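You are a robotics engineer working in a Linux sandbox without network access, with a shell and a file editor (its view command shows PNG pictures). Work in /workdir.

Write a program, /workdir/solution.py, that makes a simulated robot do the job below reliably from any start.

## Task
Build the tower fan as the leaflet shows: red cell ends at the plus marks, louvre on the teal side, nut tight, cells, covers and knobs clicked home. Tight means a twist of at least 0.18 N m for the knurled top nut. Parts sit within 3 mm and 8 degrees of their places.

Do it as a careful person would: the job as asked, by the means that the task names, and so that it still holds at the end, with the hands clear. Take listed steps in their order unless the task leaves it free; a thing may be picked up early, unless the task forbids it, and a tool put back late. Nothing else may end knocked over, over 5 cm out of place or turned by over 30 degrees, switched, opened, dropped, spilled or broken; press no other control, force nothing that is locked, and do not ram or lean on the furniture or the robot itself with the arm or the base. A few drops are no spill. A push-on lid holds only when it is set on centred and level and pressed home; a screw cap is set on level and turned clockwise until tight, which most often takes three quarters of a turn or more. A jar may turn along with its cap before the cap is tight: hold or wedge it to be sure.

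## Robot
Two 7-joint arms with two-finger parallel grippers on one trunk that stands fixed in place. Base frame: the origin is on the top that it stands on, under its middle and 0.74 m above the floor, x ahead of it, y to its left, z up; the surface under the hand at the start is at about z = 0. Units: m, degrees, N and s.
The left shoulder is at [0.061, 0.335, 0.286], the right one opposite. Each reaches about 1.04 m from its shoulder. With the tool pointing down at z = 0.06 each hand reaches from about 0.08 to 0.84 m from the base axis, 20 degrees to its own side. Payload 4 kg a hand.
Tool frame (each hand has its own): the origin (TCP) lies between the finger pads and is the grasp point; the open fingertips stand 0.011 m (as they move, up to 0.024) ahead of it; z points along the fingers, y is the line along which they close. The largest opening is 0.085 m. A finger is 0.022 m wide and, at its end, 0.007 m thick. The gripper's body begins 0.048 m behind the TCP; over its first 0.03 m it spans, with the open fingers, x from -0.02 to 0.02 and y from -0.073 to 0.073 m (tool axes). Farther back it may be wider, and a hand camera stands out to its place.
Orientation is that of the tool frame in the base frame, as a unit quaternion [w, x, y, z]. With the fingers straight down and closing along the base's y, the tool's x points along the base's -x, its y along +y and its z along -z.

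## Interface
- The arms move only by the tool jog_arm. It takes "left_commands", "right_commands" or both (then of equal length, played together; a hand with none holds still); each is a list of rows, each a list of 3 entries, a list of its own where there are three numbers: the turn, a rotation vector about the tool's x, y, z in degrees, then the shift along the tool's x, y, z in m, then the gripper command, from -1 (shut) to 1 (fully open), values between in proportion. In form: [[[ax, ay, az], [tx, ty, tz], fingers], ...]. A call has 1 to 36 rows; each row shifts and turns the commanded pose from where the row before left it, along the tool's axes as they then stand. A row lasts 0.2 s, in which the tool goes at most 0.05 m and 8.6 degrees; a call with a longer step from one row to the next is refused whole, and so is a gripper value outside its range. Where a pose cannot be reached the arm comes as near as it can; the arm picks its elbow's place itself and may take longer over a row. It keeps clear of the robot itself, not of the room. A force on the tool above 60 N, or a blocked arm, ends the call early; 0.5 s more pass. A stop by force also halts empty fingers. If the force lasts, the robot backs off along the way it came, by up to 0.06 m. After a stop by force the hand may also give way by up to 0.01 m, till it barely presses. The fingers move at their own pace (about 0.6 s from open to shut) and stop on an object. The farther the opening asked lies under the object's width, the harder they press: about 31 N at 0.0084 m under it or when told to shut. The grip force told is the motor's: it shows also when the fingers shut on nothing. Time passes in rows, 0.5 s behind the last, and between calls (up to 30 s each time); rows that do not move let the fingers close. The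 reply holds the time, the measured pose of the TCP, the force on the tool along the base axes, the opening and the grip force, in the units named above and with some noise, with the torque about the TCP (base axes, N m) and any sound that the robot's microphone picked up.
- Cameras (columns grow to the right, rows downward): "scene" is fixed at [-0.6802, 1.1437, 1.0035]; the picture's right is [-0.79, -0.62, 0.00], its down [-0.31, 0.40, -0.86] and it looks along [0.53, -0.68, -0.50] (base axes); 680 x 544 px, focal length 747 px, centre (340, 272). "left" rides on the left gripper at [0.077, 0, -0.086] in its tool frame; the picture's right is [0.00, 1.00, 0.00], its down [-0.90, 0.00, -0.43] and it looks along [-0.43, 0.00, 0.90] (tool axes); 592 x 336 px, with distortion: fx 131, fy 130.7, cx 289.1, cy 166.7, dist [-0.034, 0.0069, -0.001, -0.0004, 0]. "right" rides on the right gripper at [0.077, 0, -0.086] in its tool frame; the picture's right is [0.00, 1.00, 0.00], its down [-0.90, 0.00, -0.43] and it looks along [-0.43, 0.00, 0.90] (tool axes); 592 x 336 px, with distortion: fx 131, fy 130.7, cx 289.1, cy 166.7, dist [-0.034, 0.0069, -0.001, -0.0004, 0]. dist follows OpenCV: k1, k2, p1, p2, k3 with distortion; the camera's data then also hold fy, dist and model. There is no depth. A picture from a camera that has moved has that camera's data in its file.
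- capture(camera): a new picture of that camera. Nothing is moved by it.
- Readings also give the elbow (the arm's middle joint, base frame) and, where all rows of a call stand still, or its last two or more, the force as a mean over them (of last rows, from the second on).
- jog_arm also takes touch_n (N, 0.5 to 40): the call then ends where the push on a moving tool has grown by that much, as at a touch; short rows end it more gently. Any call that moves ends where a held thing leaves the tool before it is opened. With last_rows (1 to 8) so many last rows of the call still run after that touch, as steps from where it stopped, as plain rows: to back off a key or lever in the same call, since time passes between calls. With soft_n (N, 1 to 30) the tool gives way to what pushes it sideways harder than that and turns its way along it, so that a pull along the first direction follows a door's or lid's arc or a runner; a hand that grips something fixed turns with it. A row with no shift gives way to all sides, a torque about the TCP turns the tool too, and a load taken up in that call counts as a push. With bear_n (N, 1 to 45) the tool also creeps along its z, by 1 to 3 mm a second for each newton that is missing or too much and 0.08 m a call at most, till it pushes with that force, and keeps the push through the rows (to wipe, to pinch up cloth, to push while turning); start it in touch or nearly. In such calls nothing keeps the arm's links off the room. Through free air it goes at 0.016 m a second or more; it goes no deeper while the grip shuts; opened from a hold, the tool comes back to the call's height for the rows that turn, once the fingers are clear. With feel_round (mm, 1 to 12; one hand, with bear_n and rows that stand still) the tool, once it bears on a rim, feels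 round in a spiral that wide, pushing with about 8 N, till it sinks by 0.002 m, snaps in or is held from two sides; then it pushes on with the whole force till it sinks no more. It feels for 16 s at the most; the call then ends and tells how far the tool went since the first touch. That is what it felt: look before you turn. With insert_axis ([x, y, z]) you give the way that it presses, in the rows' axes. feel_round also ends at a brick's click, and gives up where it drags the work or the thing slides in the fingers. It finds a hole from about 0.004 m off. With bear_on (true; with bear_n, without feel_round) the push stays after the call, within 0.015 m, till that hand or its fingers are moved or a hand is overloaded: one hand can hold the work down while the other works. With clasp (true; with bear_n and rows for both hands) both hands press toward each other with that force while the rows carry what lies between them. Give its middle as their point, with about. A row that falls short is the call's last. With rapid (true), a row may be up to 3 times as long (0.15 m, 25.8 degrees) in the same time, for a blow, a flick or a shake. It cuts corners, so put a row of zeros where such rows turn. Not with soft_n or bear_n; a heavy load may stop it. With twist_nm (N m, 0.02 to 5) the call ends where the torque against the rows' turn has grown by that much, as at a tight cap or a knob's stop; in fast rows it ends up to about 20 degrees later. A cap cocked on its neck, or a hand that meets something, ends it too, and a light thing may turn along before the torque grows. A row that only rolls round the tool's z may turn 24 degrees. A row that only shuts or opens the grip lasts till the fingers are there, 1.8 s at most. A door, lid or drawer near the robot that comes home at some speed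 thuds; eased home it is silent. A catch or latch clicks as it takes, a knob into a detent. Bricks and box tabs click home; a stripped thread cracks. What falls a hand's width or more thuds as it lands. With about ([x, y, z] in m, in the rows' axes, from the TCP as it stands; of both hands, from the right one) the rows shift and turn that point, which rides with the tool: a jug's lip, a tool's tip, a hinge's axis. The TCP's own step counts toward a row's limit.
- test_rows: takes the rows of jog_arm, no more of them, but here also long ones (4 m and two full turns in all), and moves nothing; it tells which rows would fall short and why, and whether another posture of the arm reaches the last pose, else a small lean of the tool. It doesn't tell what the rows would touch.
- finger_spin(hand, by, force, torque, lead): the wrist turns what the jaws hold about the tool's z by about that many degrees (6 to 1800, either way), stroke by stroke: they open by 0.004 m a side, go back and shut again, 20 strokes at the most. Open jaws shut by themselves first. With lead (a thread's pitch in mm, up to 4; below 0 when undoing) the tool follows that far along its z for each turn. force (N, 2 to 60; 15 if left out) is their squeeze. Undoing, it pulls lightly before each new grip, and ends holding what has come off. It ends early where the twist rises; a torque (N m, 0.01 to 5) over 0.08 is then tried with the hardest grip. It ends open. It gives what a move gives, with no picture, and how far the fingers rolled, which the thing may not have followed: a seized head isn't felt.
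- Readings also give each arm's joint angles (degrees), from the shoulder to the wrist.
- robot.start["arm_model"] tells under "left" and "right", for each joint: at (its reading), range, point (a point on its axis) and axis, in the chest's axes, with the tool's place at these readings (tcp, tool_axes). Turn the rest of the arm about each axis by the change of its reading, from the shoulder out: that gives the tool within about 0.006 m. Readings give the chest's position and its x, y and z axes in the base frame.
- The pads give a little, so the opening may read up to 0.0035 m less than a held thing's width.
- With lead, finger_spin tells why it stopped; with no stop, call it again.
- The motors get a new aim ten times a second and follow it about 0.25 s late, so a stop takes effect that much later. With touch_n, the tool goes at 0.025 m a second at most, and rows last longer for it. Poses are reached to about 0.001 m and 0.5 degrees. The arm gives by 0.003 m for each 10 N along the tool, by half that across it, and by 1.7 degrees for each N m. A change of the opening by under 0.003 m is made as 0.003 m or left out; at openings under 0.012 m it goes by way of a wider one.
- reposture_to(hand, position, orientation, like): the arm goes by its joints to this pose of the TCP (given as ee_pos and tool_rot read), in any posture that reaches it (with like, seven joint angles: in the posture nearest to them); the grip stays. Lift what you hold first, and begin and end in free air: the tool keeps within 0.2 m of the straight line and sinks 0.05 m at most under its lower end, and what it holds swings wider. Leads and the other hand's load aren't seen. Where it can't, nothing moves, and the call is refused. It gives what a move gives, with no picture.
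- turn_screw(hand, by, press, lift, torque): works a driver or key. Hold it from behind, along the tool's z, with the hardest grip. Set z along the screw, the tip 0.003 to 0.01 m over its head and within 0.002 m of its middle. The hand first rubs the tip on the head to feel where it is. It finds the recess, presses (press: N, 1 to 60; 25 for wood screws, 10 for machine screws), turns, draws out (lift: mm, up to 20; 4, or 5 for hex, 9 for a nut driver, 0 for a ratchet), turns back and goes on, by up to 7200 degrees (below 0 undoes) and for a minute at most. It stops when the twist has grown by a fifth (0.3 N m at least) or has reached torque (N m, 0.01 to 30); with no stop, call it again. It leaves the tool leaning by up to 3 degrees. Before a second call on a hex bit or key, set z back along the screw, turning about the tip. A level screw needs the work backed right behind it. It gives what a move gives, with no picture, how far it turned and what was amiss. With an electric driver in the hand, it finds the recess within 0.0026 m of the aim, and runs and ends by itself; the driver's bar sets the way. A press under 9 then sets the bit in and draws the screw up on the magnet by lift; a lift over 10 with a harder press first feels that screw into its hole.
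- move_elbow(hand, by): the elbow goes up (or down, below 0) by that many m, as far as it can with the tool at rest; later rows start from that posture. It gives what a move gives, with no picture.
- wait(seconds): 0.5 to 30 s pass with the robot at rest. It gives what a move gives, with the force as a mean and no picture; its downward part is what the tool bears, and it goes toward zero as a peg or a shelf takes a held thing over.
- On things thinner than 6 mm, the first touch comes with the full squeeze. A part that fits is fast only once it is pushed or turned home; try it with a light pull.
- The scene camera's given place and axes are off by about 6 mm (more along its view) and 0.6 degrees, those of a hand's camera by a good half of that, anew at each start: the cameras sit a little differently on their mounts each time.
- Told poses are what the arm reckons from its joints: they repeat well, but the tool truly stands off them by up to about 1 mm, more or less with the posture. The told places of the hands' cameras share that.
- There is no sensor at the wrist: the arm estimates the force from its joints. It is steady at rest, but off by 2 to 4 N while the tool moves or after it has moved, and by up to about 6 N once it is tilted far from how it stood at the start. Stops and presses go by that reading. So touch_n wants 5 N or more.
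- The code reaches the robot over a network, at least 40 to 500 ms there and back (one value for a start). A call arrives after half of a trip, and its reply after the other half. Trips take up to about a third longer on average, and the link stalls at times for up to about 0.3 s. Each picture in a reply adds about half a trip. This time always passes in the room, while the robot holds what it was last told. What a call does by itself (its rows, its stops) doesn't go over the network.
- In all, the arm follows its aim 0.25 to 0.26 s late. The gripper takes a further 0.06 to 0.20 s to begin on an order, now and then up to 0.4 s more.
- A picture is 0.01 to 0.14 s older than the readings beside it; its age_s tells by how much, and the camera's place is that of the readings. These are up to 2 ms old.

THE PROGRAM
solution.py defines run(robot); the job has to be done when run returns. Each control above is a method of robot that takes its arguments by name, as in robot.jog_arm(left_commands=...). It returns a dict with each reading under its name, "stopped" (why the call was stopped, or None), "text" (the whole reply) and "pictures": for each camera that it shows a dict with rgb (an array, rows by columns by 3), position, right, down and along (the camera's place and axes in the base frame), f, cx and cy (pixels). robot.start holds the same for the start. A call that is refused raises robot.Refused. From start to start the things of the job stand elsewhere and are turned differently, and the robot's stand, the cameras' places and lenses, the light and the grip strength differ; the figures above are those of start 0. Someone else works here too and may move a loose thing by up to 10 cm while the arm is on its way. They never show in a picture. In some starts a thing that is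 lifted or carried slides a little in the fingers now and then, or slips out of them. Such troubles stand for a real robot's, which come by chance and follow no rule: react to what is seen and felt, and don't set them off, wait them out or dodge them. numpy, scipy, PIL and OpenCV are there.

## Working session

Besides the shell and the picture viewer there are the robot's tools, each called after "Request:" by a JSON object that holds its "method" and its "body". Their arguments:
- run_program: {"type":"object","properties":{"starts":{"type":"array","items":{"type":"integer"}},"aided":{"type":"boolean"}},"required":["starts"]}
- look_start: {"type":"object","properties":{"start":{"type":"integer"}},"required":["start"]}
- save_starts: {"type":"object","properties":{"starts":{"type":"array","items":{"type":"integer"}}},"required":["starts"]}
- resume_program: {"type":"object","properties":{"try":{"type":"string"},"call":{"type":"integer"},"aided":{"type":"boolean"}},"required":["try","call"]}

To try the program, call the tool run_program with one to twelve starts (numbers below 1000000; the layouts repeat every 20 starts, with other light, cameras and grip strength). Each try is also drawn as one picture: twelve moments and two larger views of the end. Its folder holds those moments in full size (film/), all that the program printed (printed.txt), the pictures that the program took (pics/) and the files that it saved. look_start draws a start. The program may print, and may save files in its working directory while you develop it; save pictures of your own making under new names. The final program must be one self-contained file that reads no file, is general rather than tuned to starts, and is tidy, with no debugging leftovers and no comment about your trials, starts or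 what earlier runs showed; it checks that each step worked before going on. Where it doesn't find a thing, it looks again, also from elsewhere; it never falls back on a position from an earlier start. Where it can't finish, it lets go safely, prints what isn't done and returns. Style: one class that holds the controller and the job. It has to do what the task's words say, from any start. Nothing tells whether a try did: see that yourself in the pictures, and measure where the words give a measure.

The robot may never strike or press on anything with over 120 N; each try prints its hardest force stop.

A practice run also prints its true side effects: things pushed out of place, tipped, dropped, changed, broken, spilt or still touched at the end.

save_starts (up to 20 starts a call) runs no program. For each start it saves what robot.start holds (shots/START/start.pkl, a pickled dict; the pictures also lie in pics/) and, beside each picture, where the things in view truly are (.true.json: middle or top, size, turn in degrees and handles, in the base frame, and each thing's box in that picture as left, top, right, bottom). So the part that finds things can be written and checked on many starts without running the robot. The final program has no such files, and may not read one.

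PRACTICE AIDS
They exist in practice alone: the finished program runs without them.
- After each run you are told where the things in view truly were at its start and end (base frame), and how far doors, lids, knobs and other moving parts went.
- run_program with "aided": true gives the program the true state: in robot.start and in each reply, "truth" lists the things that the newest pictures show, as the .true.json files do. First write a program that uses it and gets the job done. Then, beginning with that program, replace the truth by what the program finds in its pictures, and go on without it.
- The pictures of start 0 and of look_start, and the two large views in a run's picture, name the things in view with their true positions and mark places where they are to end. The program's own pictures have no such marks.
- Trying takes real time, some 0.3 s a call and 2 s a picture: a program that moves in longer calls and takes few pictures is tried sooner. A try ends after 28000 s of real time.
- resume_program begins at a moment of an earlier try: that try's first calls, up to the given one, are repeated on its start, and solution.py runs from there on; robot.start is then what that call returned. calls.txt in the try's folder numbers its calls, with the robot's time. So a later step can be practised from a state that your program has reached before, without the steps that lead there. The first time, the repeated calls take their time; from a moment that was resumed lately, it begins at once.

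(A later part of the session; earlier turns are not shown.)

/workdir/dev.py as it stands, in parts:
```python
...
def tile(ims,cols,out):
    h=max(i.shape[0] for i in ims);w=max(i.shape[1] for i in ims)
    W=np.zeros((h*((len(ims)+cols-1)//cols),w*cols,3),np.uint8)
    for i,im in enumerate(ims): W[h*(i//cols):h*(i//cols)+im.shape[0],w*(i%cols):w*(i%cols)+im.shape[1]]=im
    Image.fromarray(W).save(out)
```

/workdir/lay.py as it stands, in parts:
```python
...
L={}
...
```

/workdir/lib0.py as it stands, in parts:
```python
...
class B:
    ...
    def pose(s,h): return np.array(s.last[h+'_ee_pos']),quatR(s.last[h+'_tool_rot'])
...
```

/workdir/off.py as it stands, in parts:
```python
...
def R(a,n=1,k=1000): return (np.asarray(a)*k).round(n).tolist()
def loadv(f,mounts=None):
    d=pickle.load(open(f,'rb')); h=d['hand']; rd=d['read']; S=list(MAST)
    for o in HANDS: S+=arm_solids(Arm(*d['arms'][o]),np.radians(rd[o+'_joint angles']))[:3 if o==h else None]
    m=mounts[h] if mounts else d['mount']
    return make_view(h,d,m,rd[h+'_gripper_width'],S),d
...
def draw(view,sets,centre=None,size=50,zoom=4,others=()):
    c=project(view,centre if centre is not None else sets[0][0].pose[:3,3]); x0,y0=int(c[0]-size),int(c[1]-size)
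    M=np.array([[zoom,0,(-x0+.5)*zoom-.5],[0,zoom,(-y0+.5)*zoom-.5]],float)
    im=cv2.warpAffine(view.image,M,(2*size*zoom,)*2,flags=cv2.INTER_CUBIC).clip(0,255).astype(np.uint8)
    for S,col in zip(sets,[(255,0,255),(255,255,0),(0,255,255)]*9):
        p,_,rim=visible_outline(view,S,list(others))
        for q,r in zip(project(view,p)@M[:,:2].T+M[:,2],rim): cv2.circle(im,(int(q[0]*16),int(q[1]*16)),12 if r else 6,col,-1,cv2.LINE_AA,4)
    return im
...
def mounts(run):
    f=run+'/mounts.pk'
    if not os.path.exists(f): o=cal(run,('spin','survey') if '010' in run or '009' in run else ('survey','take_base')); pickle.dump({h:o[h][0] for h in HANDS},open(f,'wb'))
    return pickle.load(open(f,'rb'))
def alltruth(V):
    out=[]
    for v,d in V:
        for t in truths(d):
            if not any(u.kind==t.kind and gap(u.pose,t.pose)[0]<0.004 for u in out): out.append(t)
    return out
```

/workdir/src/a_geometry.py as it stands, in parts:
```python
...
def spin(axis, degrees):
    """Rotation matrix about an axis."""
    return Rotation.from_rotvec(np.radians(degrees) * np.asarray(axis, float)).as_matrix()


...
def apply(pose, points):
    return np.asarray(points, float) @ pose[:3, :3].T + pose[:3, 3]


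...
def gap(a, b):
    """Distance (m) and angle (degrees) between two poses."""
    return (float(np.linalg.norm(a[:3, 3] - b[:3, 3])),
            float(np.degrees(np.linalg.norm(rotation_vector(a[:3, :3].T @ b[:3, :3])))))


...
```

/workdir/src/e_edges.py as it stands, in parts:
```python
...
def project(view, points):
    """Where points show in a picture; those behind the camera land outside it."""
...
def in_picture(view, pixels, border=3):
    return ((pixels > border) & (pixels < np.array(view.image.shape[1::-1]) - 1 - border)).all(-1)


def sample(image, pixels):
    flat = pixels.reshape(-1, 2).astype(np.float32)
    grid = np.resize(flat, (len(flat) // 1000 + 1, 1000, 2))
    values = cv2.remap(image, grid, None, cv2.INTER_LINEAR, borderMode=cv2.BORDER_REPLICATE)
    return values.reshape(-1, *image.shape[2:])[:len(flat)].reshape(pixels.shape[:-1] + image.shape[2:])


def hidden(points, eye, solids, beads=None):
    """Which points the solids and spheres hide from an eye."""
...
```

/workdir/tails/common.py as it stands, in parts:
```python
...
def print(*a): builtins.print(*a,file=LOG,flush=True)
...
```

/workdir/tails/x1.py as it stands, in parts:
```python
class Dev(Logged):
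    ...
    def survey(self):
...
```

```bash
cd /workdir && cat src/k_motion.py src/l_plan.py
```

```text
# ---------------------------------------------------------------- the controller and the job

class Setback(Exception):
    """A move or a step did not work out; it may be tried anew."""


class FanBuilder:
    def __init__(self, robot):
        self.robot, self.state = robot, robot.start
        chest = np.array(robot.start["chest position"])
        self.arms = {hand: arm_from_model(robot.start["arm_model"][hand], chest) for hand in HANDS}
        self.bias = {hand: np.eye(4) for hand in HANDS}
        self.aim = {hand: self.tool(hand) for hand in HANDS}
        self.jaws = {hand: WIDEST for hand in HANDS}
        self.mounts = {hand: np.zeros(6) for hand in HANDS}
        self.rng = np.random.default_rng(0)
        self.things, self.base, self.held = [], None, None
        self.room = list(UNSEEN_ROOM)
        self.rests = {hand: self.rest_posture(hand) for hand in HANDS}

    # ------------------------------------------------------------ readings and simple moves

    def order(self, control, **arguments):
        try:
            self.state = getattr(self.robot, control)(**arguments)
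        except self.robot.Refused as refusal:
            raise Setback(f"{control} was refused: {refusal}")
        return self.state

    def joints(self, hand):
        return np.radians(self.state[hand + "_joint angles"])

    def told(self, hand):
        w, x, y, z = self.state[hand + "_tool_rot"]
        return frame(self.state[hand + "_ee_pos"], Rotation.from_quat([x, y, z, w]).as_matrix())

    def tool(self, hand):
        """The tool's pose as the hand's camera would have it."""
        return self.told(hand) @ self.bias[hand]

    def opening(self, hand):
        return self.state[hand + "_gripper_width"]

    def force(self, hand):
        return np.array(self.state[hand + "_contact_force"])

    def jog(self, hand, *poses, pace=0.035, rest=0, **options):
        """Straight moves through the poses, `pace` m a row, then `rest` still rows. True unless it was stopped."""
        fingers = float(2 * self.jaws[hand] / WIDEST - 1)
        track = [self.aim[hand]]
        for pose in poses:
            start, (length, angle) = track[-1], gap(track[-1], pose)
            count = int(max(length / pace, angle / 8.4)) + 1
            track += [blend(start, pose, (k + 1) / count) for k in range(count)]
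        track += track[-1:] * rest
        steps = [inverse(a) @ b for a, b in zip(track, track[1:])]
        rows = [[np.degrees(rotation_vector(s[:3, :3])).tolist(), s[:3, 3].tolist(), fingers] for s in steps]
        for first in range(0, len(rows), 36):
            if self.order("jog_arm", **{hand + "_commands": rows[first:first + 36]}, **options)["stopped"]:
                self.aim[hand] = self.tool(hand)
                return False
        self.aim[hand] = self.tool(hand) if "bear_n" in options or "soft_n" in options else track[-1]
        return True

    def move(self, hand, *poses, **options):
        """A jog that has to arrive."""
        if not self.jog(hand, *poses, **options):
            raise Setback(f"the {hand} hand was stopped: {self.state['stopped']}")
        length, angle = gap(self.tool(hand), self.aim[hand])
        if length > 4 * MM or angle > 3:
            raise Setback(f"the {hand} hand fell short")

    def set_jaws(self, hand, opening):
        self.jaws[hand] = float(np.clip(opening, 0, WIDEST))
        self.jog(hand, rest=2)

    # ------------------------------------------------------------ travel

    def obstacles(self, hand, *ignored, resting=False):
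        """What an arm must keep clear of, with the other arm where it is or at rest."""
        other = HANDS[1 - HANDS.index(hand)]
        solids = self.room + MAST + [column(self.arms[hand])]
        solids += arm_solids(self.arms[other], self.rests[other] if resting else self.joints(other))
        for thing in self.things:
            if thing is not self.held and not any(thing is skipped for skipped in ignored):
                solids += bulk(thing)
        return solids

    def beads(self, hand):
        beads = hand_beads(self.opening(hand))
        if self.held and self.held.hand == hand:
            beads = np.vstack([beads_in(posed(self.held.in_hand, KINDS[self.held.kind].solids)), beads])
        return beads

    def travel(self, hand, joints):
        """Takes the arm to a posture through free air."""
        arm = self.arms[hand]
        if self.stands_at(hand, joints):
            return
        solids, beads = self.obstacles(hand), self.beads(hand)
        route = find_route(arm, self.joints(hand), joints, solids, beads, self.rng)
        if route is None:
            raise Setback(f"the {hand} arm finds no free way")
        self.aim[hand], self.bias[hand] = self.aim[hand] @ inverse(self.bias[hand]), np.eye(4)
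        for posture, start in zip(route, [self.joints(hand)] + route):
            track = tool_track(arm, start, posture)
            if not (can_trace(arm, self.joints(hand), track, posture, solids) and self.jog(hand, *track, pace=0.049)):
                self.swing(hand, start)
                self.swing(hand, posture)
        self.swing(hand, joints)

    def stands_at(self, hand, joints):
        both = np.array([joints, self.joints(hand)])
        points, _, rotation = forward(self.arms[hand], both)
        length, angle = gap(*tool_poses(points, rotation))
        return (length < 4 * MM and angle < 2 and np.linalg.norm(points[0, 3] - points[1, 3]) < 0.05
                and np.abs(both[0] - both[1]).max() < 0.6)

    def swing(self, hand, joints):
        """Goes by the joints to a posture."""
        if self.stands_at(hand, joints):
            return
        pose = tool_pose(self.arms[hand], joints)
        x, y, z, w = Rotation.from_matrix(pose[:3, :3]).as_quat()
        self.order("reposture_to", hand=hand, position=pose[:3, 3].tolist(), orientation=[w, x, y, z],
                   like=np.degrees(joints).tolist())
        self.aim[hand] = self.tool(hand) if self.state["stopped"] else pose
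        if self.state["stopped"]:
            raise Setback(f"the {hand} arm was stopped: {self.state['stopped']}")

    def rest_posture(self, hand):
        side = 1 if hand == "left" else -1
        pose = frame((0.33, 0.5 * side, 0.4), pointing_down(30 * side))
        joints = postures(self.arms[hand], pose[None], (0,))[1]
        return joints[np.argmax(joints[:, 5])]

    def make_way_for(self, hand):
        other = HANDS[1 - HANDS.index(hand)]
        self.travel(other, self.rests[other])

    # ------------------------------------------------------------ choosing grips

    def put_way(self, hand, part, in_hand, width, goals, solids, near):
        """The best way down to one of the goals for a part that is held as `in_hand` tells."""
        kind = KINDS[part.kind]
        bottom = beads_in(posed(goals[0], kind.solids))[:, 2].min()
        lift = 0.05 if part.kind == "base" else max(CARRY_HEIGHT - bottom, 0.04)
        paths = [line(raised(goal, lift), goal, spacing=0.03) @ turn @ inverse(in_hand)
                 for goal in goals for turn in kind.turns]
        return best_way(self.arms[hand], np.array(paths), hand_beads(loosened(width)), solids, near)

    def take_way(self, hand, part, grip, solids, near):
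        """The best way to a grip: from afar to the hovering place, and from there straight down."""
        paths = []
        for turn in KINDS[part.kind].turns:
            at = part.pose @ turn @ grip.pose
            hover = raised(at, HOVER)
            paths.append([shifted(hover, 0.04 * EZ - 0.03 * at[:3, 2]), hover, blend(hover, at, 0.5), at])
        beads = hand_beads(min(grip.width + 16 * MM, WIDEST))
        return best_way(self.arms[hand], np.array(paths), beads, solids, near)

    def plan(self, part, goals):
        """The hand, grip and way that take a part up so that it can be put at one of the goals, or None."""
        best = None
        solids = {hand: self.obstacles(hand, part, resting=True) for hand in HANDS}
        for grip, hand in itertools.product(sorted(KINDS[part.kind].grips, key=lambda g: g.cost), HANDS):
            if best and grip.cost >= best.cost:
                break
            put = self.put_way(hand, part, inverse(grip.pose), grip.width, goals, solids[hand], self.rests[hand])
            take = put and self.take_way(hand, part, grip, solids[hand], put.joints)
            if take and (not best or grip.cost + take.cost + put.cost < best.cost):
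                best = Plan(hand, grip, take, grip.cost + take.cost + put.cost)
        return best
```

```bash
cd /workdir && cat tails/common.py tails/x1.py tails/x2.py off.py
```

```text
import pickle, time, os, sys, builtins
LOG=open('log.txt','w')
def print(*a): builtins.print(*a,file=LOG,flush=True)
NAMES={'tower base':'base','ring motor':'motor','top plate':'plate','impeller drum':'drum','grooved side':'side','slatted louvre':'louvre','intake mesh':'mesh','knurled top nut':'nut','tower cell':'cell','cell cover':'cover','fluted knob':'knob'}
def R(a,n=1,k=1000): return (np.asarray(a)*k).round(n).tolist()
def short(t):
    import re
    t=re.sub(r'(left|right) joints allow a turn.*','',t); t=re.sub(r'stopped in row.*the force on the tool changed by as much as was asked.*','TOUCH',t)
    return re.sub(r'\s+',' ',' '.join(l for l in t.split('\n') if not re.match(r'(left|right)_|chest|clock',l)))[:400]
class Logged(FanBuilder):
    calls=0; verbose=False; shots=0
    def order(self, control, **a):
        self.calls+=1
        r=FanBuilder.order(self,control,**a)
        h=a.get('hand') or ('left' if 'left_commands' in a else 'right')
        if self.verbose or r['stopped']:
            print('  #',self.calls,control,{k:v for k,v in a.items() if 'commands' not in k and k not in('like','orientation','position','insert_axis')},R(r[h+'_ee_pos']),'F',r[h+'_contact_force'],'w',r[h+'_gripper_width'],'|',short(r['text']))
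        return r
    def snap(self,cam,tag=''):
        self.calls+=1; r=self.robot.capture(camera=cam); d=dict(r['pictures'][cam])
        d.update(truth=r.get('truth'),read={k:v for k,v in self.state.items() if k not in('pictures','truth','arm_model')},hand=cam,tag=tag,
                 things=[dict(vars(t)) for t in self.things],held=self.held and dict(vars(self.held)),mount=self.mounts.get(cam),arms={h:tuple(a) for h,a in self.arms.items()})
        pickle.dump(d,open(f'cap_{self.calls:04d}_{tag}.pkl','wb'))
        return r
class Dev(Logged):
    def absorb(self,truth):
        used=set()
        truth=truth['things'] if isinstance(truth,dict) else truth
        for t in truth:
            if t['name'] not in NAMES: continue
            k=NAMES[t['name']]; c=t['centre']; P=standing(c[0],c[1],c[2]-(0.076 if k=='base' else 0),t['yaw'])
            same=[u for u in self.things if u.kind==k and id(u) not in used]
            same.sort(key=lambda u:gap(u.pose,P)[0])
            full=sum(u.kind==k for u in self.things)>={'cell':2,'cover':2,'drum':3,'side':2,'knob':2}.get(k,1)
            if same and (gap(same[0].pose,P)[0]<0.015 or full): u=same[0]
            else: u=SimpleNamespace(kind=k,done=False); self.things.append(u)
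            u.pose=P; u.truth=t; used.add(id(u))
        self.base=[u for u in self.things if u.kind=='base'][0]
    def see(self,hand,tag):
        if self.held: self.held.pose=self.tool(self.held.hand)@self.held.in_hand
        self.absorb(self.snap(hand,tag)['truth'])
    def survey(self):
        for hand,sg in zip(HANDS,(1,-1)):
            T=self.tool(hand); T[0,3]=min(T[0,3],0.40); T[2,3]=0.36; self.move(hand,T)
        for hand,sg in zip(HANDS,(1,-1)):
            self.make_way_for(hand)
            for x,y,yaw,pitch in ((0.28,0.10,0,10),(0.13,0.12,0,-15),(0.29,0.42,0,10),(0.12,0.57,60,0)):
                paths=np.array([[frame((x,sg*y,0.28),pointing_down(sg*yaw,pitch))]])
                w=best_way(self.arms[hand],paths,hand_beads(WIDEST),self.obstacles(hand),self.joints(hand))
                self.travel(hand,w.joints); self.jog(hand,rest=1); self.see(hand,'survey')
        f=max(0.43,max(t.pose[0,3] for t in self.things)+0.06)*1000
        self.room=[TABLE,block((f,900),(-900,900),(0,185)),block((f+50,900),(-900,900),(0,290))]
    def take(self,part,goals):
        for _ in range(3):
            plan=self.plan(part,goals); hand=plan.hand; old=part.pose
            print('plan',part.kind,hand,round(np.degrees(np.arcsin(plan.grip.pose[2,0]))),round(plan.cost,2))
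            self.make_way_for(hand); self.travel(hand,plan.way.joints)
            self.jaws[hand]=min(plan.grip.width+0.016,WIDEST)
            self.move(hand,plan.way.poses[1],rest=3); self.see(hand,'take_'+part.kind)
            if gap(old,part.pose)[0]<0.005: break
            print('moved'); self.move(hand,plan.way.poses[0])
        self.move(hand,plan.way.poses[-1],touch_n=12,rest=1)
        self.set_jaws(hand,0); print('width',self.opening(hand),plan.grip.width)
        part.hand=hand; part.in_hand=inverse(plan.grip.pose); part.width=plan.grip.width; self.held=part
        self.move(hand,plan.way.poses[1],plan.way.poses[0])
        return hand
    def let_go(self,hand,way):
        part=self.held; self.set_jaws(hand,loosened(part.width)); self.held=None
        part.pose=self.tool(hand)@part.in_hand
        self.move(hand,raised(self.aim[hand],0.03),pace=0.01)
        self.move(hand,raised(self.aim[hand],way.poses[0][2,3]-self.aim[hand][2,3]),rest=2)
    def report(self,part):
        t=part.truth; b=self.base.pose; print('   TRUTH',part.kind,R((inverse(b)@part.pose)[:3,3]),'yaw',t['yaw']-self.base.truth['yaw'],'tilt',t['tilt'],t['foot_top_z'],'base',self.base.truth['centre'],self.base.truth['yaw'])
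    def move_base(self,goal):
        hand=self.take(self.base,[goal]); b=self.base
        w=self.put_way(hand,b,b.in_hand,b.width,[goal],self.obstacles(hand),self.joints(hand))
        self.move(hand,w.poses[0]); self.move(hand,raised(w.poses[-1],0.006)); self.jog(hand,raised(w.poses[-1],-0.002),pace=0.002,touch_n=8)
        self.let_go(hand,w); self.see(hand,'base'); self.report(b)
    def put(self,sp):
        part=self.held; hand=part.hand
        goal=raised(self.base.pose@sp.seat,sp.release)
        w=self.put_way(hand,part,part.in_hand,part.width,[goal],self.obstacles(hand),self.joints(hand))
        self.travel(hand,w.joints); end=w.poses[-1]
        self.move(hand,raised(end,sp.entry-sp.release+0.006),rest=3); self.see(hand,'put_'+sp.kind); self.report(part)
        d=(self.base.pose@sp.seat)[:3,3]-part.pose[:3,3]; d[2]=0; print('   shift',R(d))
        end=shifted(end,d); self.move(hand,shifted(self.aim[hand],d),rest=1)
        self.verbose=True
        down=(-end[2,:3]).tolist()
        ok=self.jog(hand,raised(end,0.001),touch_n=8,pace=0.004)
        left=self.tool(hand)[2,3]-end[2,3]; print('   left',R(left))
        if left>0.004 and sp.kind not in('cell','cover'):
            self.jog(hand,rest=2,bear_n=12,feel_round=4,insert_axis=down)
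            print('   left',R(self.tool(hand)[2,3]-end[2,3]))
            self.jog(hand,raised(self.aim[hand],end[2,3]-self.aim[hand][2,3]),touch_n=10,pace=0.004)
            print('   left',R(self.tool(hand)[2,3]-end[2,3]))
        if sp.push:
            self.jog(hand,raised(self.aim[hand],end[2,3]-self.aim[hand][2,3]-0.012),touch_n=sp.push,pace=0.001)
            print('   left',R(self.tool(hand)[2,3]-end[2,3]))
            self.jog(hand,raised(self.aim[hand],0.001),rest=2)
        if sp.kind=='nut':
            self.order('finger_spin',hand=hand,by=1080,force=20,torque=0.25,lead=1.0); self.aim[hand]=self.tool(hand)
        self.let_go(hand,w); self.verbose=False
        part.done=True; self.see(hand,'after_'+sp.kind); self.report(part)
    def save(self,tag):
        pickle.dump({k:v for k,v in vars(self).items() if k in('bias','aim','jaws','mounts','calls')}|dict(things=[dict(vars(t)) for t in self.things],room=[tuple(s) for s in self.room],held=self.held and [t is self.held for t in self.things].index(True)),open(f'state_{tag}.pkl','wb'))
        print('== state',tag,'call',self.calls,'clock',self.state['clock'])
    def restore(self,f):
        d=pickle.load(open(f,'rb')); self.__dict__.update(d); self.things=[SimpleNamespace(**t) for t in d['things']]
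        self.room=[Solid(*r) for r in d['room']]; self.held=None if d['held'] is None else self.things[d['held']]
        self.base=[u for u in self.things if u.kind=='base'][0]

def run(robot):
    s=Dev(robot); s.absorb(robot.start['truth'])
    tr=s.travel
    def travel(h,j):
        c=s.calls; t=s.state['clock']; tr(h,j)
        if s.calls>c: print('travel',h,s.calls-c,round(s.state['clock']-t,1),np.degrees(s.joints(h)-j).round().tolist())
    s.travel=travel
    s.survey()
    for hand in ('right','left'):
        s.make_way_for(hand); b=s.base.pose[:3,3]
        offs=[(0,0)]+[(r*np.cos(a),r*np.sin(a)) for r in (0.04,0.08) for a in np.arange(8)*np.pi/4]
        paths=[[frame((b[0]+o[0],b[1]+o[1],0.195),pointing_down(y+k*40)) for k in range(7)] for o in offs for y in range(0,360,45)]
        bias=np.repeat(np.linalg.norm(offs,axis=1)*20,8)
        w=best_way(s.arms[hand],np.array(paths),hand_beads(WIDEST),s.obstacles(hand),s.joints(hand),bias)
        if w is None: print('no spin',hand); continue
        print('spin',hand,R(w.poses[0][:3,3]-b),w.cost)
        s.travel(hand,w.joints)
        for k in (0,2,4,6):
            s.move(hand,w.poses[k],rest=2); s.see(hand,'spin'); print(np.degrees(s.joints(hand)).round().tolist())
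import sys,time,pickle,glob,os
for f in sorted(glob.glob('/workdir/src/[a-j]_*.py')): exec(compile(open(f).read(),f,'exec'))
from PIL import Image
from dev import tile
NAMES={'tower base':'base','ring motor':'motor','top plate':'plate','impeller drum':'drum','grooved side':'side','slatted louvre':'louvre','intake mesh':'mesh','knurled top nut':'nut','tower cell':'cell','cell cover':'cover','fluted knob':'knob','slotted block':'rack'}
def R(a,n=1,k=1000): return (np.asarray(a)*k).round(n).tolist()
def loadv(f,mounts=None):
    d=pickle.load(open(f,'rb')); h=d['hand']; rd=d['read']; S=list(MAST)
    for o in HANDS: S+=arm_solids(Arm(*d['arms'][o]),np.radians(rd[o+'_joint angles']))[:3 if o==h else None]
    m=mounts[h] if mounts else d['mount']
    return make_view(h,d,m,rd[h+'_gripper_width'],S),d
def truths(d):
    t=d['truth']; t=t['things'] if isinstance(t,dict) else t
    return [SimpleNamespace(kind=NAMES[u['name']],t=u,pose=standing(*u['centre'][:2],u['centre'][2]-(0.076 if 'base' in u['name'] else 0),u['yaw'])) for u in t if u['name'] in NAMES]
def draw(view,sets,centre=None,size=50,zoom=4,others=()):
    c=project(view,centre if centre is not None else sets[0][0].pose[:3,3]); x0,y0=int(c[0]-size),int(c[1]-size)
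    M=np.array([[zoom,0,(-x0+.5)*zoom-.5],[0,zoom,(-y0+.5)*zoom-.5]],float)
    im=cv2.warpAffine(view.image,M,(2*size*zoom,)*2,flags=cv2.INTER_CUBIC).clip(0,255).astype(np.uint8)
    for S,col in zip(sets,[(255,0,255),(255,255,0),(0,255,255)]*9):
        p,_,rim=visible_outline(view,S,list(others))
        for q,r in zip(project(view,p)@M[:,:2].T+M[:,2],rim): cv2.circle(im,(int(q[0]*16),int(q[1]*16)),12 if r else 6,col,-1,cv2.LINE_AA,4)
    return im
def cal(run,tags=('spin',)):
    V=[loadv(f,{h:np.zeros(6) for h in HANDS}) for f in sorted(glob.glob(run+'/cap*.pkl')) if any(t in f for t in tags)]
    out={}
    for h in HANDS:
        vs=[v for v,d in V if v.hand==h]; b=[t for v,d in V if v.hand==h for t in truths(d) if t.kind=='base'][-1]
        B=KINDS['base'].solids
        m,p,s=fit_mount(vs,B,b.pose,posed(b.pose,KINDS['base'].extras)); out[h]=(m,p,s,b.pose)
    return out

def mounts(run):
    f=run+'/mounts.pk'
    if not os.path.exists(f): o=cal(run,('spin','survey') if '010' in run or '009' in run else ('survey','take_base')); pickle.dump({h:o[h][0] for h in HANDS},open(f,'wb'))
    return pickle.load(open(f,'rb'))
def alltruth(V):
    out=[]
    for v,d in V:
        for t in truths(d):
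            if not any(u.kind==t.kind and gap(u.pose,t.pose)[0]<0.004 for u in out): out.append(t)
    return out
```

View /workdir/start0/pics/000_scene.png

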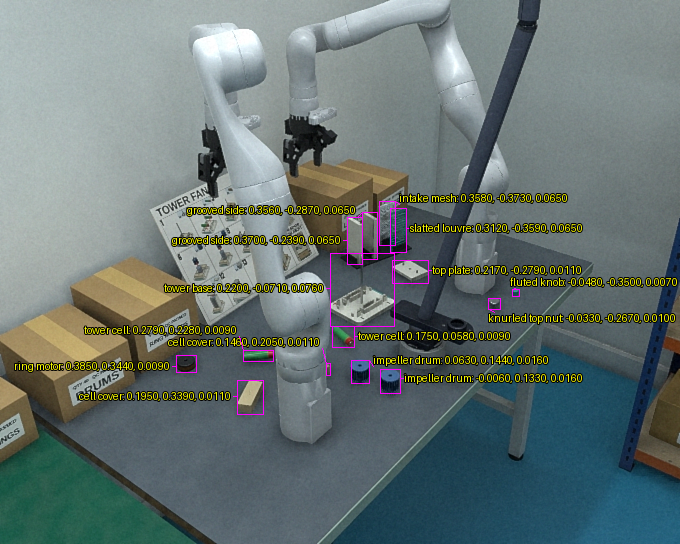

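```bash
cd /workdir && cat c4.py dev.py lay.py && ls runs runs/010_start22 runs/008_start15 | head -120
```

```text
from off import *
def table_colour(view):
    px=np.mgrid[4:592:6,4:200:6].reshape(2,-1).T; P=back_project(view,px)
    ok=(P[:,0]>-0.08)&(P[:,0]<0.42)&(np.abs(P[:,1]+0.03)<0.52); ok[ok]=~hidden(P[ok],view.pose[:3,3],view.solids,view.beads)
    return np.median(sample(view.image,px[ok]),0)
D={}; tc=[]
for run in sorted(glob.glob('runs/009*')+glob.glob('runs/010*')):
    M=mounts(run); V=[loadv(f,M) for f in sorted(glob.glob(run+'/cap*.pkl'))]; T=[t for t in alltruth(V) if t.kind!='rack']
    for v,d in V:
        c=table_colour(v); tc.append(c); eye=v.pose[:3,3]
        for t in T:
            if np.linalg.norm((t.pose[:3,3]-eye)[:2])>0.3: continue
            S=posed(t.pose,KINDS[t.kind].solids)[:1]; s=S[0]
            P=apply(s.pose,np.random.uniform(-1,1,(30,3))*np.maximum(s.half*0.7-0.002,0))
            if t.kind in('louvre','mesh'): P=apply(s.pose,np.random.uniform(-1,1,(30,3))*s.half*0.5)
            px=project(v,P); ok=in_picture(v,px)&~hidden(P,eye,v.solids+[x for u in T if u is not t for x in bulk(u)],v.beads)
            k=t.kind; col=sample(v.image,px)[ok]/c
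            D.setdefault(k,[]).append(col)
        px=np.random.uniform((4,4),(588,190),(60,2)); P=back_project(v,px); ok=(P[:,0]>-0.08)&(P[:,0]<0.42)&(np.abs(P[:,1]+0.03)<0.52)
        ok&=~hidden(P,eye,v.solids+[x._replace(half=x.half+0.01,radius=0) for u in T for x in bulk(u)],v.beads)
        D.setdefault('table',[]).append(sample(v.image,px)[ok]/c)
tc=np.array(tc); print('table',np.percentile(tc,[0,5,50,95,100],axis=0).round(), np.percentile(np.log(tc[:,[0,2]]/tc[:,1:2]),[0,5,50,95,100],axis=0).round(2).T)
ims=[]
for k,c in D.items():
    c=np.vstack(c); L=np.log(c+0.03); a=L[:,0]-L[:,1]; b=L[:,2]-L[:,1]; l=L.mean(1)
    im=np.full((300,400,3),255,np.uint8)
    for g in np.arange(-1.5,1.6,.5): cv2.line(im,(int(100+g*66),0),(int(100+g*66),300),(220,220,220)); cv2.line(im,(0,int(150-g*100)),(400,int(150-g*100)),(220,220,220)); cv2.line(im,(int(300+g*66),0),(int(300+g*66),300),(220,220,220))
    for x,y,z,cc in list(zip(a,b,l,c))[:6000]:
        col=tuple(int(min(u*95,225)) for u in cc); cv2.circle(im,(int(100+x*66),int(150-y*100)),1,col,-1); cv2.circle(im,(int(300+z*66),int(150-y*100)),1,col,-1)
    cv2.putText(im,k,(5,15),0,.5,(0,0,0)); cv2.line(im,(399,0),(399,300),(0,0,0),2); ims.append(im)
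    print(k.ljust(7),'a',np.percentile(a,[3,25,50,75,97]).round(2),'b',np.percentile(b,[3,25,50,75,97]).round(2),'l',np.percentile(l,[3,25,50,75,97]).round(2))
tile(ims,4,'v/a.png')
import numpy as np, pickle, cv2, json, glob
from scipy.spatial.transform import Rotation as Rot
from scipy.optimize import least_squares
from PIL import Image
def quatR(q): return Rot.from_quat([q[1],q[2],q[3],q[0]]).as_matrix()
class Cam:
    def __init__(s,d,corr=None):
        s.d=d; s.rgb=d['rgb']; R=np.array([d['right'],d['down'],d['along']]).T
        u,_,v=np.linalg.svd(R); s.R0=u@v; s.p0=np.array(d['position'],float)
        s.f=np.array([d['f'],d.get('fy',d['f'])]); s.c=np.array([d['cx'],d['cy']]); s.k=np.array(d.get('dist',np.zeros(5)),float)
        s.set(corr)
    def set(s,corr):
        s.R,s.p=s.R0,s.p0; s.ff=s.f; s.cc=s.c
        if corr is not None:
            s.p=s.p0+s.R0@corr[:3]; s.R=s.R0@Rot.from_rotvec(corr[3:6]).as_matrix()
            if len(corr)>6: s.ff=s.f*(1+corr[6]); s.cc=s.c+corr[7:9]
        return s
    def proj(s,P):
        q=(np.asarray(P,float)-s.p)@s.R; x=q[...,0]/q[...,2]; y=q[...,1]/q[...,2]
        k1,k2,p1,p2,k3=s.k; r=x*x+y*y; g=1+r*(k1+r*(k2+r*k3))
        return np.stack([x*g+2*p1*x*y+p2*(r+2*x*x),y*g+p1*(r+2*y*y)+2*p2*x*y],-1)*s.ff+s.cc
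    def ray(s,uv):
        t=(np.asarray(uv,float)-s.cc)/s.ff; x,y=t[...,0].copy(),t[...,1].copy(); k1,k2,p1,p2,k3=s.k
        for _ in range(15):
            r=x*x+y*y; g=1+r*(k1+r*(k2+r*k3))
            x,y=(t[...,0]-2*p1*x*y-p2*(r+2*x*x))/g,(t[...,1]-p1*(r+2*y*y)-2*p2*x*y)/g
        return np.stack([x,y,np.ones_like(x)],-1)@s.R.T
    def onz(s,uv,z):
        d=s.ray(uv); return s.p+d*((z-s.p[2])/d[...,2])[...,None]
def load(f,corr=None): return Cam(pickle.load(open(f,'rb')),corr)
def tri(cams,uvs):
    A=np.zeros((3,3));b=np.zeros(3)
    for c,uv in zip(cams,uvs):
        d=c.ray(uv); d/=np.linalg.norm(d); M=np.eye(3)-np.outer(d,d); A+=M; b+=M@c.p
    return np.linalg.solve(A,b)
def Rz(d): return Rot.from_euler('z',d,degrees=True).as_matrix()
def plane(cam,o,ex,ey,xr,yr,res,grid=0.01):
    xs=np.arange(xr[0],xr[1],res)+res/2; ys=np.arange(yr[1],yr[0],-res)-res/2
    P=np.array(o)+xs[None,:,None]*np.array(ex)+ys[:,None,None]*np.array(ey)
    uv=cam.proj(P).astype(np.float32)
    im=cv2.remap(cam.rgb,uv[...,0],uv[...,1],cv2.INTER_CUBIC)
    if grid:
        o2=im.copy()
        for x in np.arange(np.ceil(xr[0]/grid)*grid,xr[1],grid):
            i=int(round((x-xr[0])/res)); cv2.line(o2,(i,0),(i,len(ys)),(255,0,255),1); cv2.putText(im,f'{x*1000:.0f}',(i+1,10),0,0.35,(255,0,0)); cv2.putText(o2,f'{x*1000:.0f}',(i+1,10),0,0.35,(255,0,0))
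        for y in np.arange(np.ceil(yr[0]/grid)*grid,yr[1],grid):
            i=int(round((yr[1]-y)/res)); cv2.line(o2,(0,i),(len(xs),i),(255,0,255),1); cv2.putText(im,f'{y*1000:.0f}',(1,i-1),0,0.35,(255,0,0)); cv2.putText(o2,f'{y*1000:.0f}',(1,i-1),0,0.35,(255,0,0))
        im=cv2.addWeighted(im,0.7,o2,0.3,0)
    return im
def tile(ims,cols,out):
    h=max(i.shape[0] for i in ims);w=max(i.shape[1] for i in ims)
    W=np.zeros((h*((len(ims)+cols-1)//cols),w*cols,3),np.uint8)
    for i,im in enumerate(ims): W[h*(i//cols):h*(i//cols)+im.shape[0],w*(i%cols):w*(i%cols)+im.shape[1]]=im
    Image.fromarray(W).save(out)
import json,glob,numpy as np
L={}
for s in range(20):
    seen=[]
    for c in ('scene','left','right'):
        for t in json.load(open(f'shots/{s}/pics/000_{c}.true.json'))['things']:
            if not any(u['name']==t['name'] and np.allclose(u['centre'],t['centre'],atol=2e-3) for u in seen): seen.append(t)
    L[s]=seen
if __name__=='__main__':
    ab={'tower base':'B','ring motor':'M','top plate':'P','impeller drum':'D','grooved side':'S','slatted louvre':'L','intake mesh':'I','knurled top nut':'N','tower cell':'C','cell cover':'V','fluted knob':'K'}
    for s in L:
        print(s,len(L[s]),' '.join(f"{ab[t['name']]}({t['centre'][0]*100:.0f},{t['centre'][1]*100:.0f}"+(f",{t['yaw']:.0f})" if ab[t['name']] in 'BS' else ')') for t in sorted(L[s],key=lambda t:ab.get(t['name'],'L')) if ab.get(t['name'],'L') not in 'LI'))
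runs:
002_start15
003_start15
004_start10
005_start15
006_start3
007_start15
008_start15
009_start0
009_start1
009_start14
009_start8
010_start22
010_start23
010_start24
010_start25
010_start26
010_start27
010_start29
010_start30
010_start32
010_start33
010_start36
010_start37

runs/008_start15:
calls.txt
cap_0229_take_louvre.pkl
cap_0236_put_louvre.pkl
cap_0244_after_louvre.pkl
cap_0248_take_mesh.pkl
cap_0254_put_mesh.pkl
cap_0262_after_mesh.pkl
cap_0267_take_plate.pkl
cap_0274_put_plate.pkl
cap_0282_after_plate.pkl
cap_0287_take_nut.pkl
cap_0294_put_nut.pkl
cap_0303_after_nut.pkl
cap_0308_take_knob.pkl
cap_0314_put_knob.pkl
cap_0322_after_knob.pkl
cap_0326_take_knob.pkl
cap_0333_put_knob.pkl
cap_0341_after_knob.pkl
film
film.png
pics
printed.txt
solution.py
state_10.pkl
state_11.pkl
state_12.pkl
state_13.pkl
state_14.pkl
state_15.pkl

runs/010_start22:
calls.txt
cap_0006_survey.pkl
cap_0009_survey.pkl
cap_0013_survey.pkl
cap_0016_survey.pkl
cap_0020_survey.pkl
cap_0023_survey.pkl
cap_0027_survey.pkl
cap_0030_survey.pkl
cap_0033_spin.pkl
cap_0035_spin.pkl
cap_0037_spin.pkl
cap_0039_spin.pkl
cap_0045_spin.pkl
cap_0047_spin.pkl
cap_0049_spin.pkl
cap_0051_spin.pkl
film
film.png
log.txt
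mounts.pk
pics
printed.txt
solution.py
```

```bash
cd /workdir && export OMP_NUM_THREADS=1 OPENBLAS_NUM_THREADS=1 && cat > s1.py <<'E'
from off import *
run=sys.argv[1]
V=[loadv(f,mounts(run)) for f in sorted(glob.glob(run+'/cap*survey.pkl'))]
tile([d['rgb'][:270] for v,d in V],2,'v/a.png')
for t in alltruth(V): print(t.kind,R(t.pose[:3,3],0),t.t['yaw'])
E
python s1.py runs/010_start22
```

```text
base [280.0, -201.0, 0.0] -179.0
motor [347.0, 82.0, 9.0] -107.0
plate [286.0, -341.0, 11.0] -177.0
drum [418.0, -123.0, 16.0] 129.0
drum [336.0, 152.0, 16.0] 174.0
drum [404.0, 4.0, 16.0] -105.0
side [273.0, -442.0, 65.0] 104.0
side [286.0, -490.0, 65.0] -76.0
louvre [285.0, -574.0, 65.0] -76.0
mesh [332.0, -562.0, 65.0] -76.0
nut [127.0, -495.0, 10.0] 22.0
cell [154.0, -14.0, 9.0] 137.0
cover [61.0, 112.0, 11.0] -98.0
knob [195.0, -609.0, 7.0] 85.0
cell [251.0, 39.0, 9.0] 89.0
cover [177.0, 160.0, 11.0] 72.0
```

View /workdir/v/a.png

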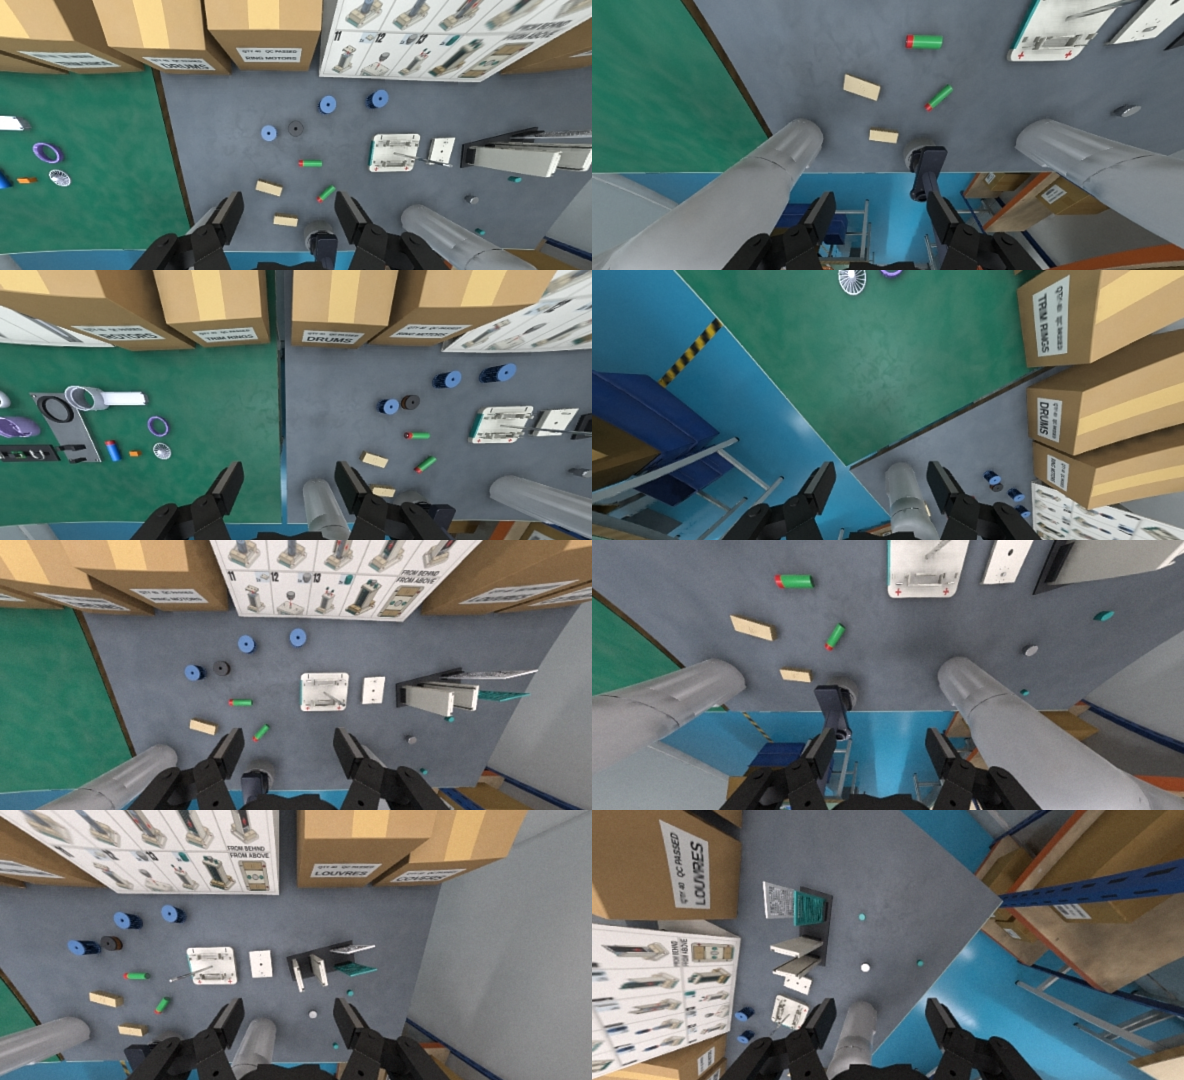

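```bash
cd /workdir && export OMP_NUM_THREADS=1 OPENBLAS_NUM_THREADS=1 && cat > s2.py <<'E'
from off import *
ims=[]
for run in sorted(glob.glob('runs/010*'))[:10]:
    V=[loadv(f,mounts(run)) for f in sorted(glob.glob(run+'/cap*.pkl'))]; T=alltruth(V)
    for k in ('nut','motor'):
        t=[t for t in T if t.kind==k][0]; p=t.pose[:3,3]
        vs=[v for v,d in V if in_picture(v,project(v,p[None]),8)[0] and not hidden(p[None],v.pose[:3,3],v.solids,v.beads)[0]]
        vs.sort(key=lambda v:gap(v.pose,t.pose)[0]); vs=(vs*7)[:7]
        ims+=[draw(v,[],p,14,3) for v in vs]
tile(ims,14,'v/a.png')
E
python s2.py; python - <<'E'
import sys; sys.path.insert(0,'/workdir')
import os; os.chdir('/workdir')
from lay import *
for s in L:
    S=[t for t in L[s] if t['name']=='grooved side']; l=[t for t in L[s] if 'louvre' in t['name']]; m=[t for t in L[s] if 'mesh' in t['name']]; r=[t for t in L[s] if 'slotted' in t['name']]
    if not(l and m): print(s,'-'); continue
    l=l[0];m=m[0]; a=np.radians(l['yaw']); Rm=np.array([[np.cos(a),np.sin(a)],[-np.sin(a),np.cos(a)]]); o=(np.array(l['centre'])+m['centre'])[:2]/2
    f=lambda t:(Rm@(np.array(t['centre'][:2])-o)*1000).round().tolist()+[round((t['yaw']-l['yaw'])%360)]
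    print(s,o.round(2),l['yaw'],'L',f(l),'M',f(m),[f(t) for t in S],[(f(t),t['size']) for t in r])
E
```

```text
0 [ 0.34 -0.37] -107.0 L [0.0, -24.0, 0] M [-0.0, 24.0, 0] [[-132.0, -4.0, 180], [-82.0, -3.0, 0]] []
1 [ 0.3 -0.4] -103.0 L [-0.0, -24.0, 0] M [0.0, 24.0, 0] [[-132.0, -2.0, 180], [-81.0, -2.0, 0]] []
2 [ 0.31 -0.57] -76.0 L [0.0, -24.0, 0] M [-0.0, 24.0, 0] [[-131.0, -4.0, 180], [-81.0, -3.0, 0]] []
3 [ 0.35 -0.49] -72.0 L [0.0, -24.0, 0] M [-0.0, 24.0, 0] [[-131.0, -4.0, 180], [-80.0, -3.0, 0]] []
4 [ 0.42 -0.44] -61.0 L [-0.0, -24.0, 0] M [0.0, 24.0, 0] [[-131.0, -2.0, 180], [-81.0, -2.0, 0]] []
5 [ 0.34 -0.4 ] -94.0 L [-0.0, -24.0, 0] M [0.0, 24.0, 0] [[-131.0, -2.0, 180], [-81.0, -3.0, 0]] []
6 [ 0.4  -0.57] -70.0 L [-0.0, -24.0, 0] M [0.0, 24.0, 0] [[-131.0, -2.0, 180], [-82.0, -2.0, 0]] []
7 [ 0.38 -0.42] -87.0 L [-0.0, -24.0, 0] M [0.0, 24.0, 0] [[-131.0, -3.0, 180], [-81.0, -3.0, 0]] []
8 [ 0.33 -0.53] -96.0 L [0.0, -24.0, 0] M [-0.0, 24.0, 0] [[-131.0, -2.0, 180], [-81.0, -1.0, 0]] []
9 [ 0.34 -0.45] -117.0 L [-0.0, -24.0, 0] M [0.0, 24.0, 0] [[-131.0, -2.0, 180], [-81.0, -2.0, 0]] []
10 [ 0.36 -0.42] -63.0 L [0.0, -24.0, 0] M [-0.0, 24.0, 0] [[-131.0, -3.0, 180], [-81.0, -3.0, 0]] []
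11 [ 0.3  -0.51] -99.0 L [-0.0, -24.0, 0] M [0.0, 24.0, 0] [[-131.0, -3.0, 180], [-81.0, -3.0, 0]] []
12 [ 0.32 -0.27] -88.0 L [0.0, -24.0, 0] M [-0.0, 24.0, 0] [[-131.0, -2.0, 180], [-81.0, -2.0, 0]] []
13 [ 0.33 -0.53] -89.0 L [-0.0, -24.0, 0] M [0.0, 24.0, 0] [[-131.0, -3.0, 180], [-81.0, -3.0, 0]] []
14 [ 0.17 -0.46] -105.0 L [0.0, -24.0, 0] M [-0.0, 24.0, 0] [[-131.0, -3.0, 180], [-81.0, -3.0, 0]] []
15 [ 0.38 -0.28] -60.0 L [-0.0, -24.0, 0] M [0.0, 24.0, 0] [[-131.0, -2.0, 180], [-81.0, -2.0, 0]] []
16 [ 0.34 -0.46] -112.0 L [-0.0, -24.0, 0] M [0.0, 24.0, 0] [[-131.0, -2.0, 180], [-81.0, -2.0, 0]] []
17 [ 0.27 -0.56] -95.0 L [-0.0, -24.0, 0] M [0.0, 24.0, 0] [[-131.0, -2.0, 180], [-81.0, -3.0, 0]] []
18 [ 0.41 -0.43] -93.0 L [-0.0, -24.0, 0] M [0.0, 24.0, 0] [[-132.0, -2.0, 180], [-81.0, -2.0, 0]] []
19 [ 0.42 -0.48] -78.0 L [0.0, -24.0, 0] M [-0.0, 24.0, 0] [[-132.0, -3.0, 180], [-81.0, -3.0, 0]] []
```

View /workdir/v/a.png

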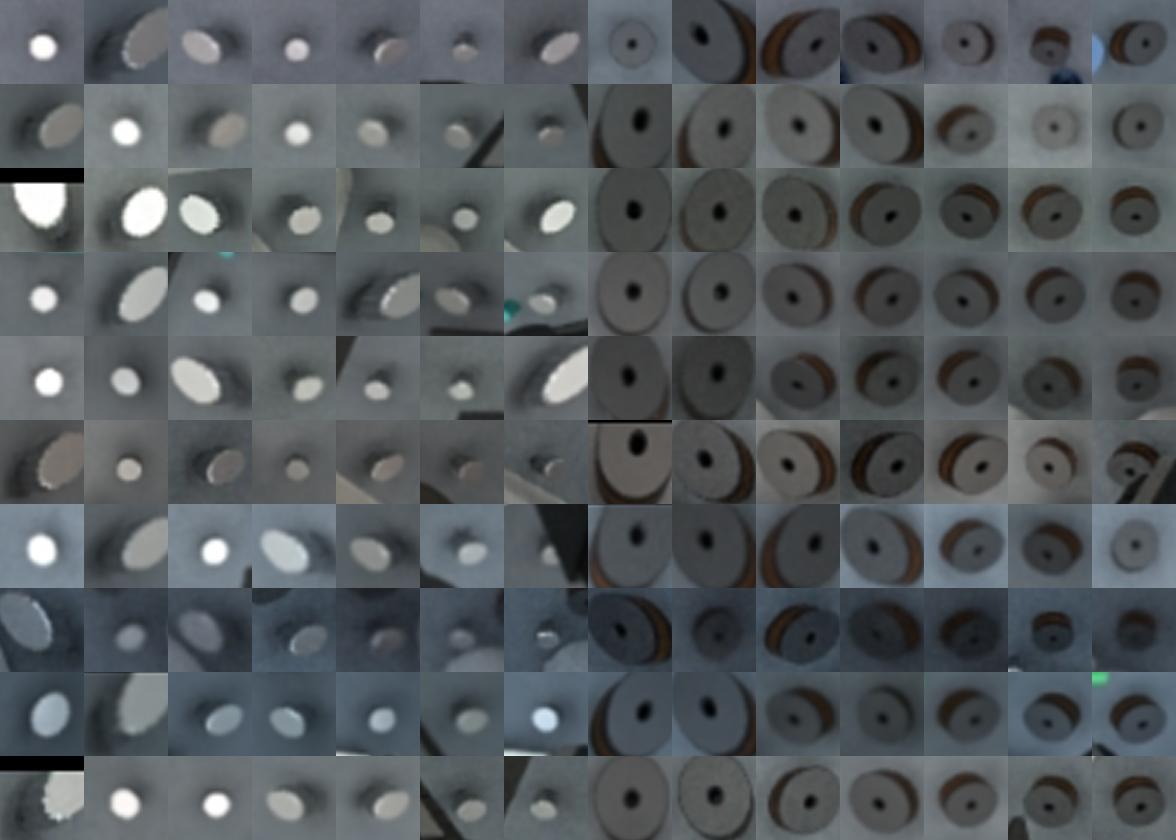

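```bash
cd /workdir && export OMP_NUM_THREADS=1 OPENBLAS_NUM_THREADS=1 && cat > s3.py <<'E'
from off import *
def ortho(v,pose,xr,yr,z,res=0.0005):
    xs=np.arange(xr[0],xr[1],res)+res/2; ys=np.arange(yr[1],yr[0],-res)-res/2
    P=np.stack(np.broadcast_arrays(xs[None],ys[:,None],z),-1)
    return sample(v.image,project(v,apply(pose,P))).clip(0,255).astype(np.uint8)
if __name__=='__main__':
    ims=[]
    for run in sorted(glob.glob('runs/009*')+glob.glob('runs/010*')):
        V=[loadv(f,mounts(run)) for f in sorted(glob.glob(run+'/cap*spin.pkl'))]; T=alltruth(V)
        b=[t for t in T if t.kind=='base'][0]
        im=np.median([ortho(v,b.pose,(-.07,.07),(-.08,.08),0.014) for v,d in V],0).astype(np.uint8); ims.append(im)
    tile(ims,6,'v/a.png')
E
python s3.py
```

```text
(no output)
```

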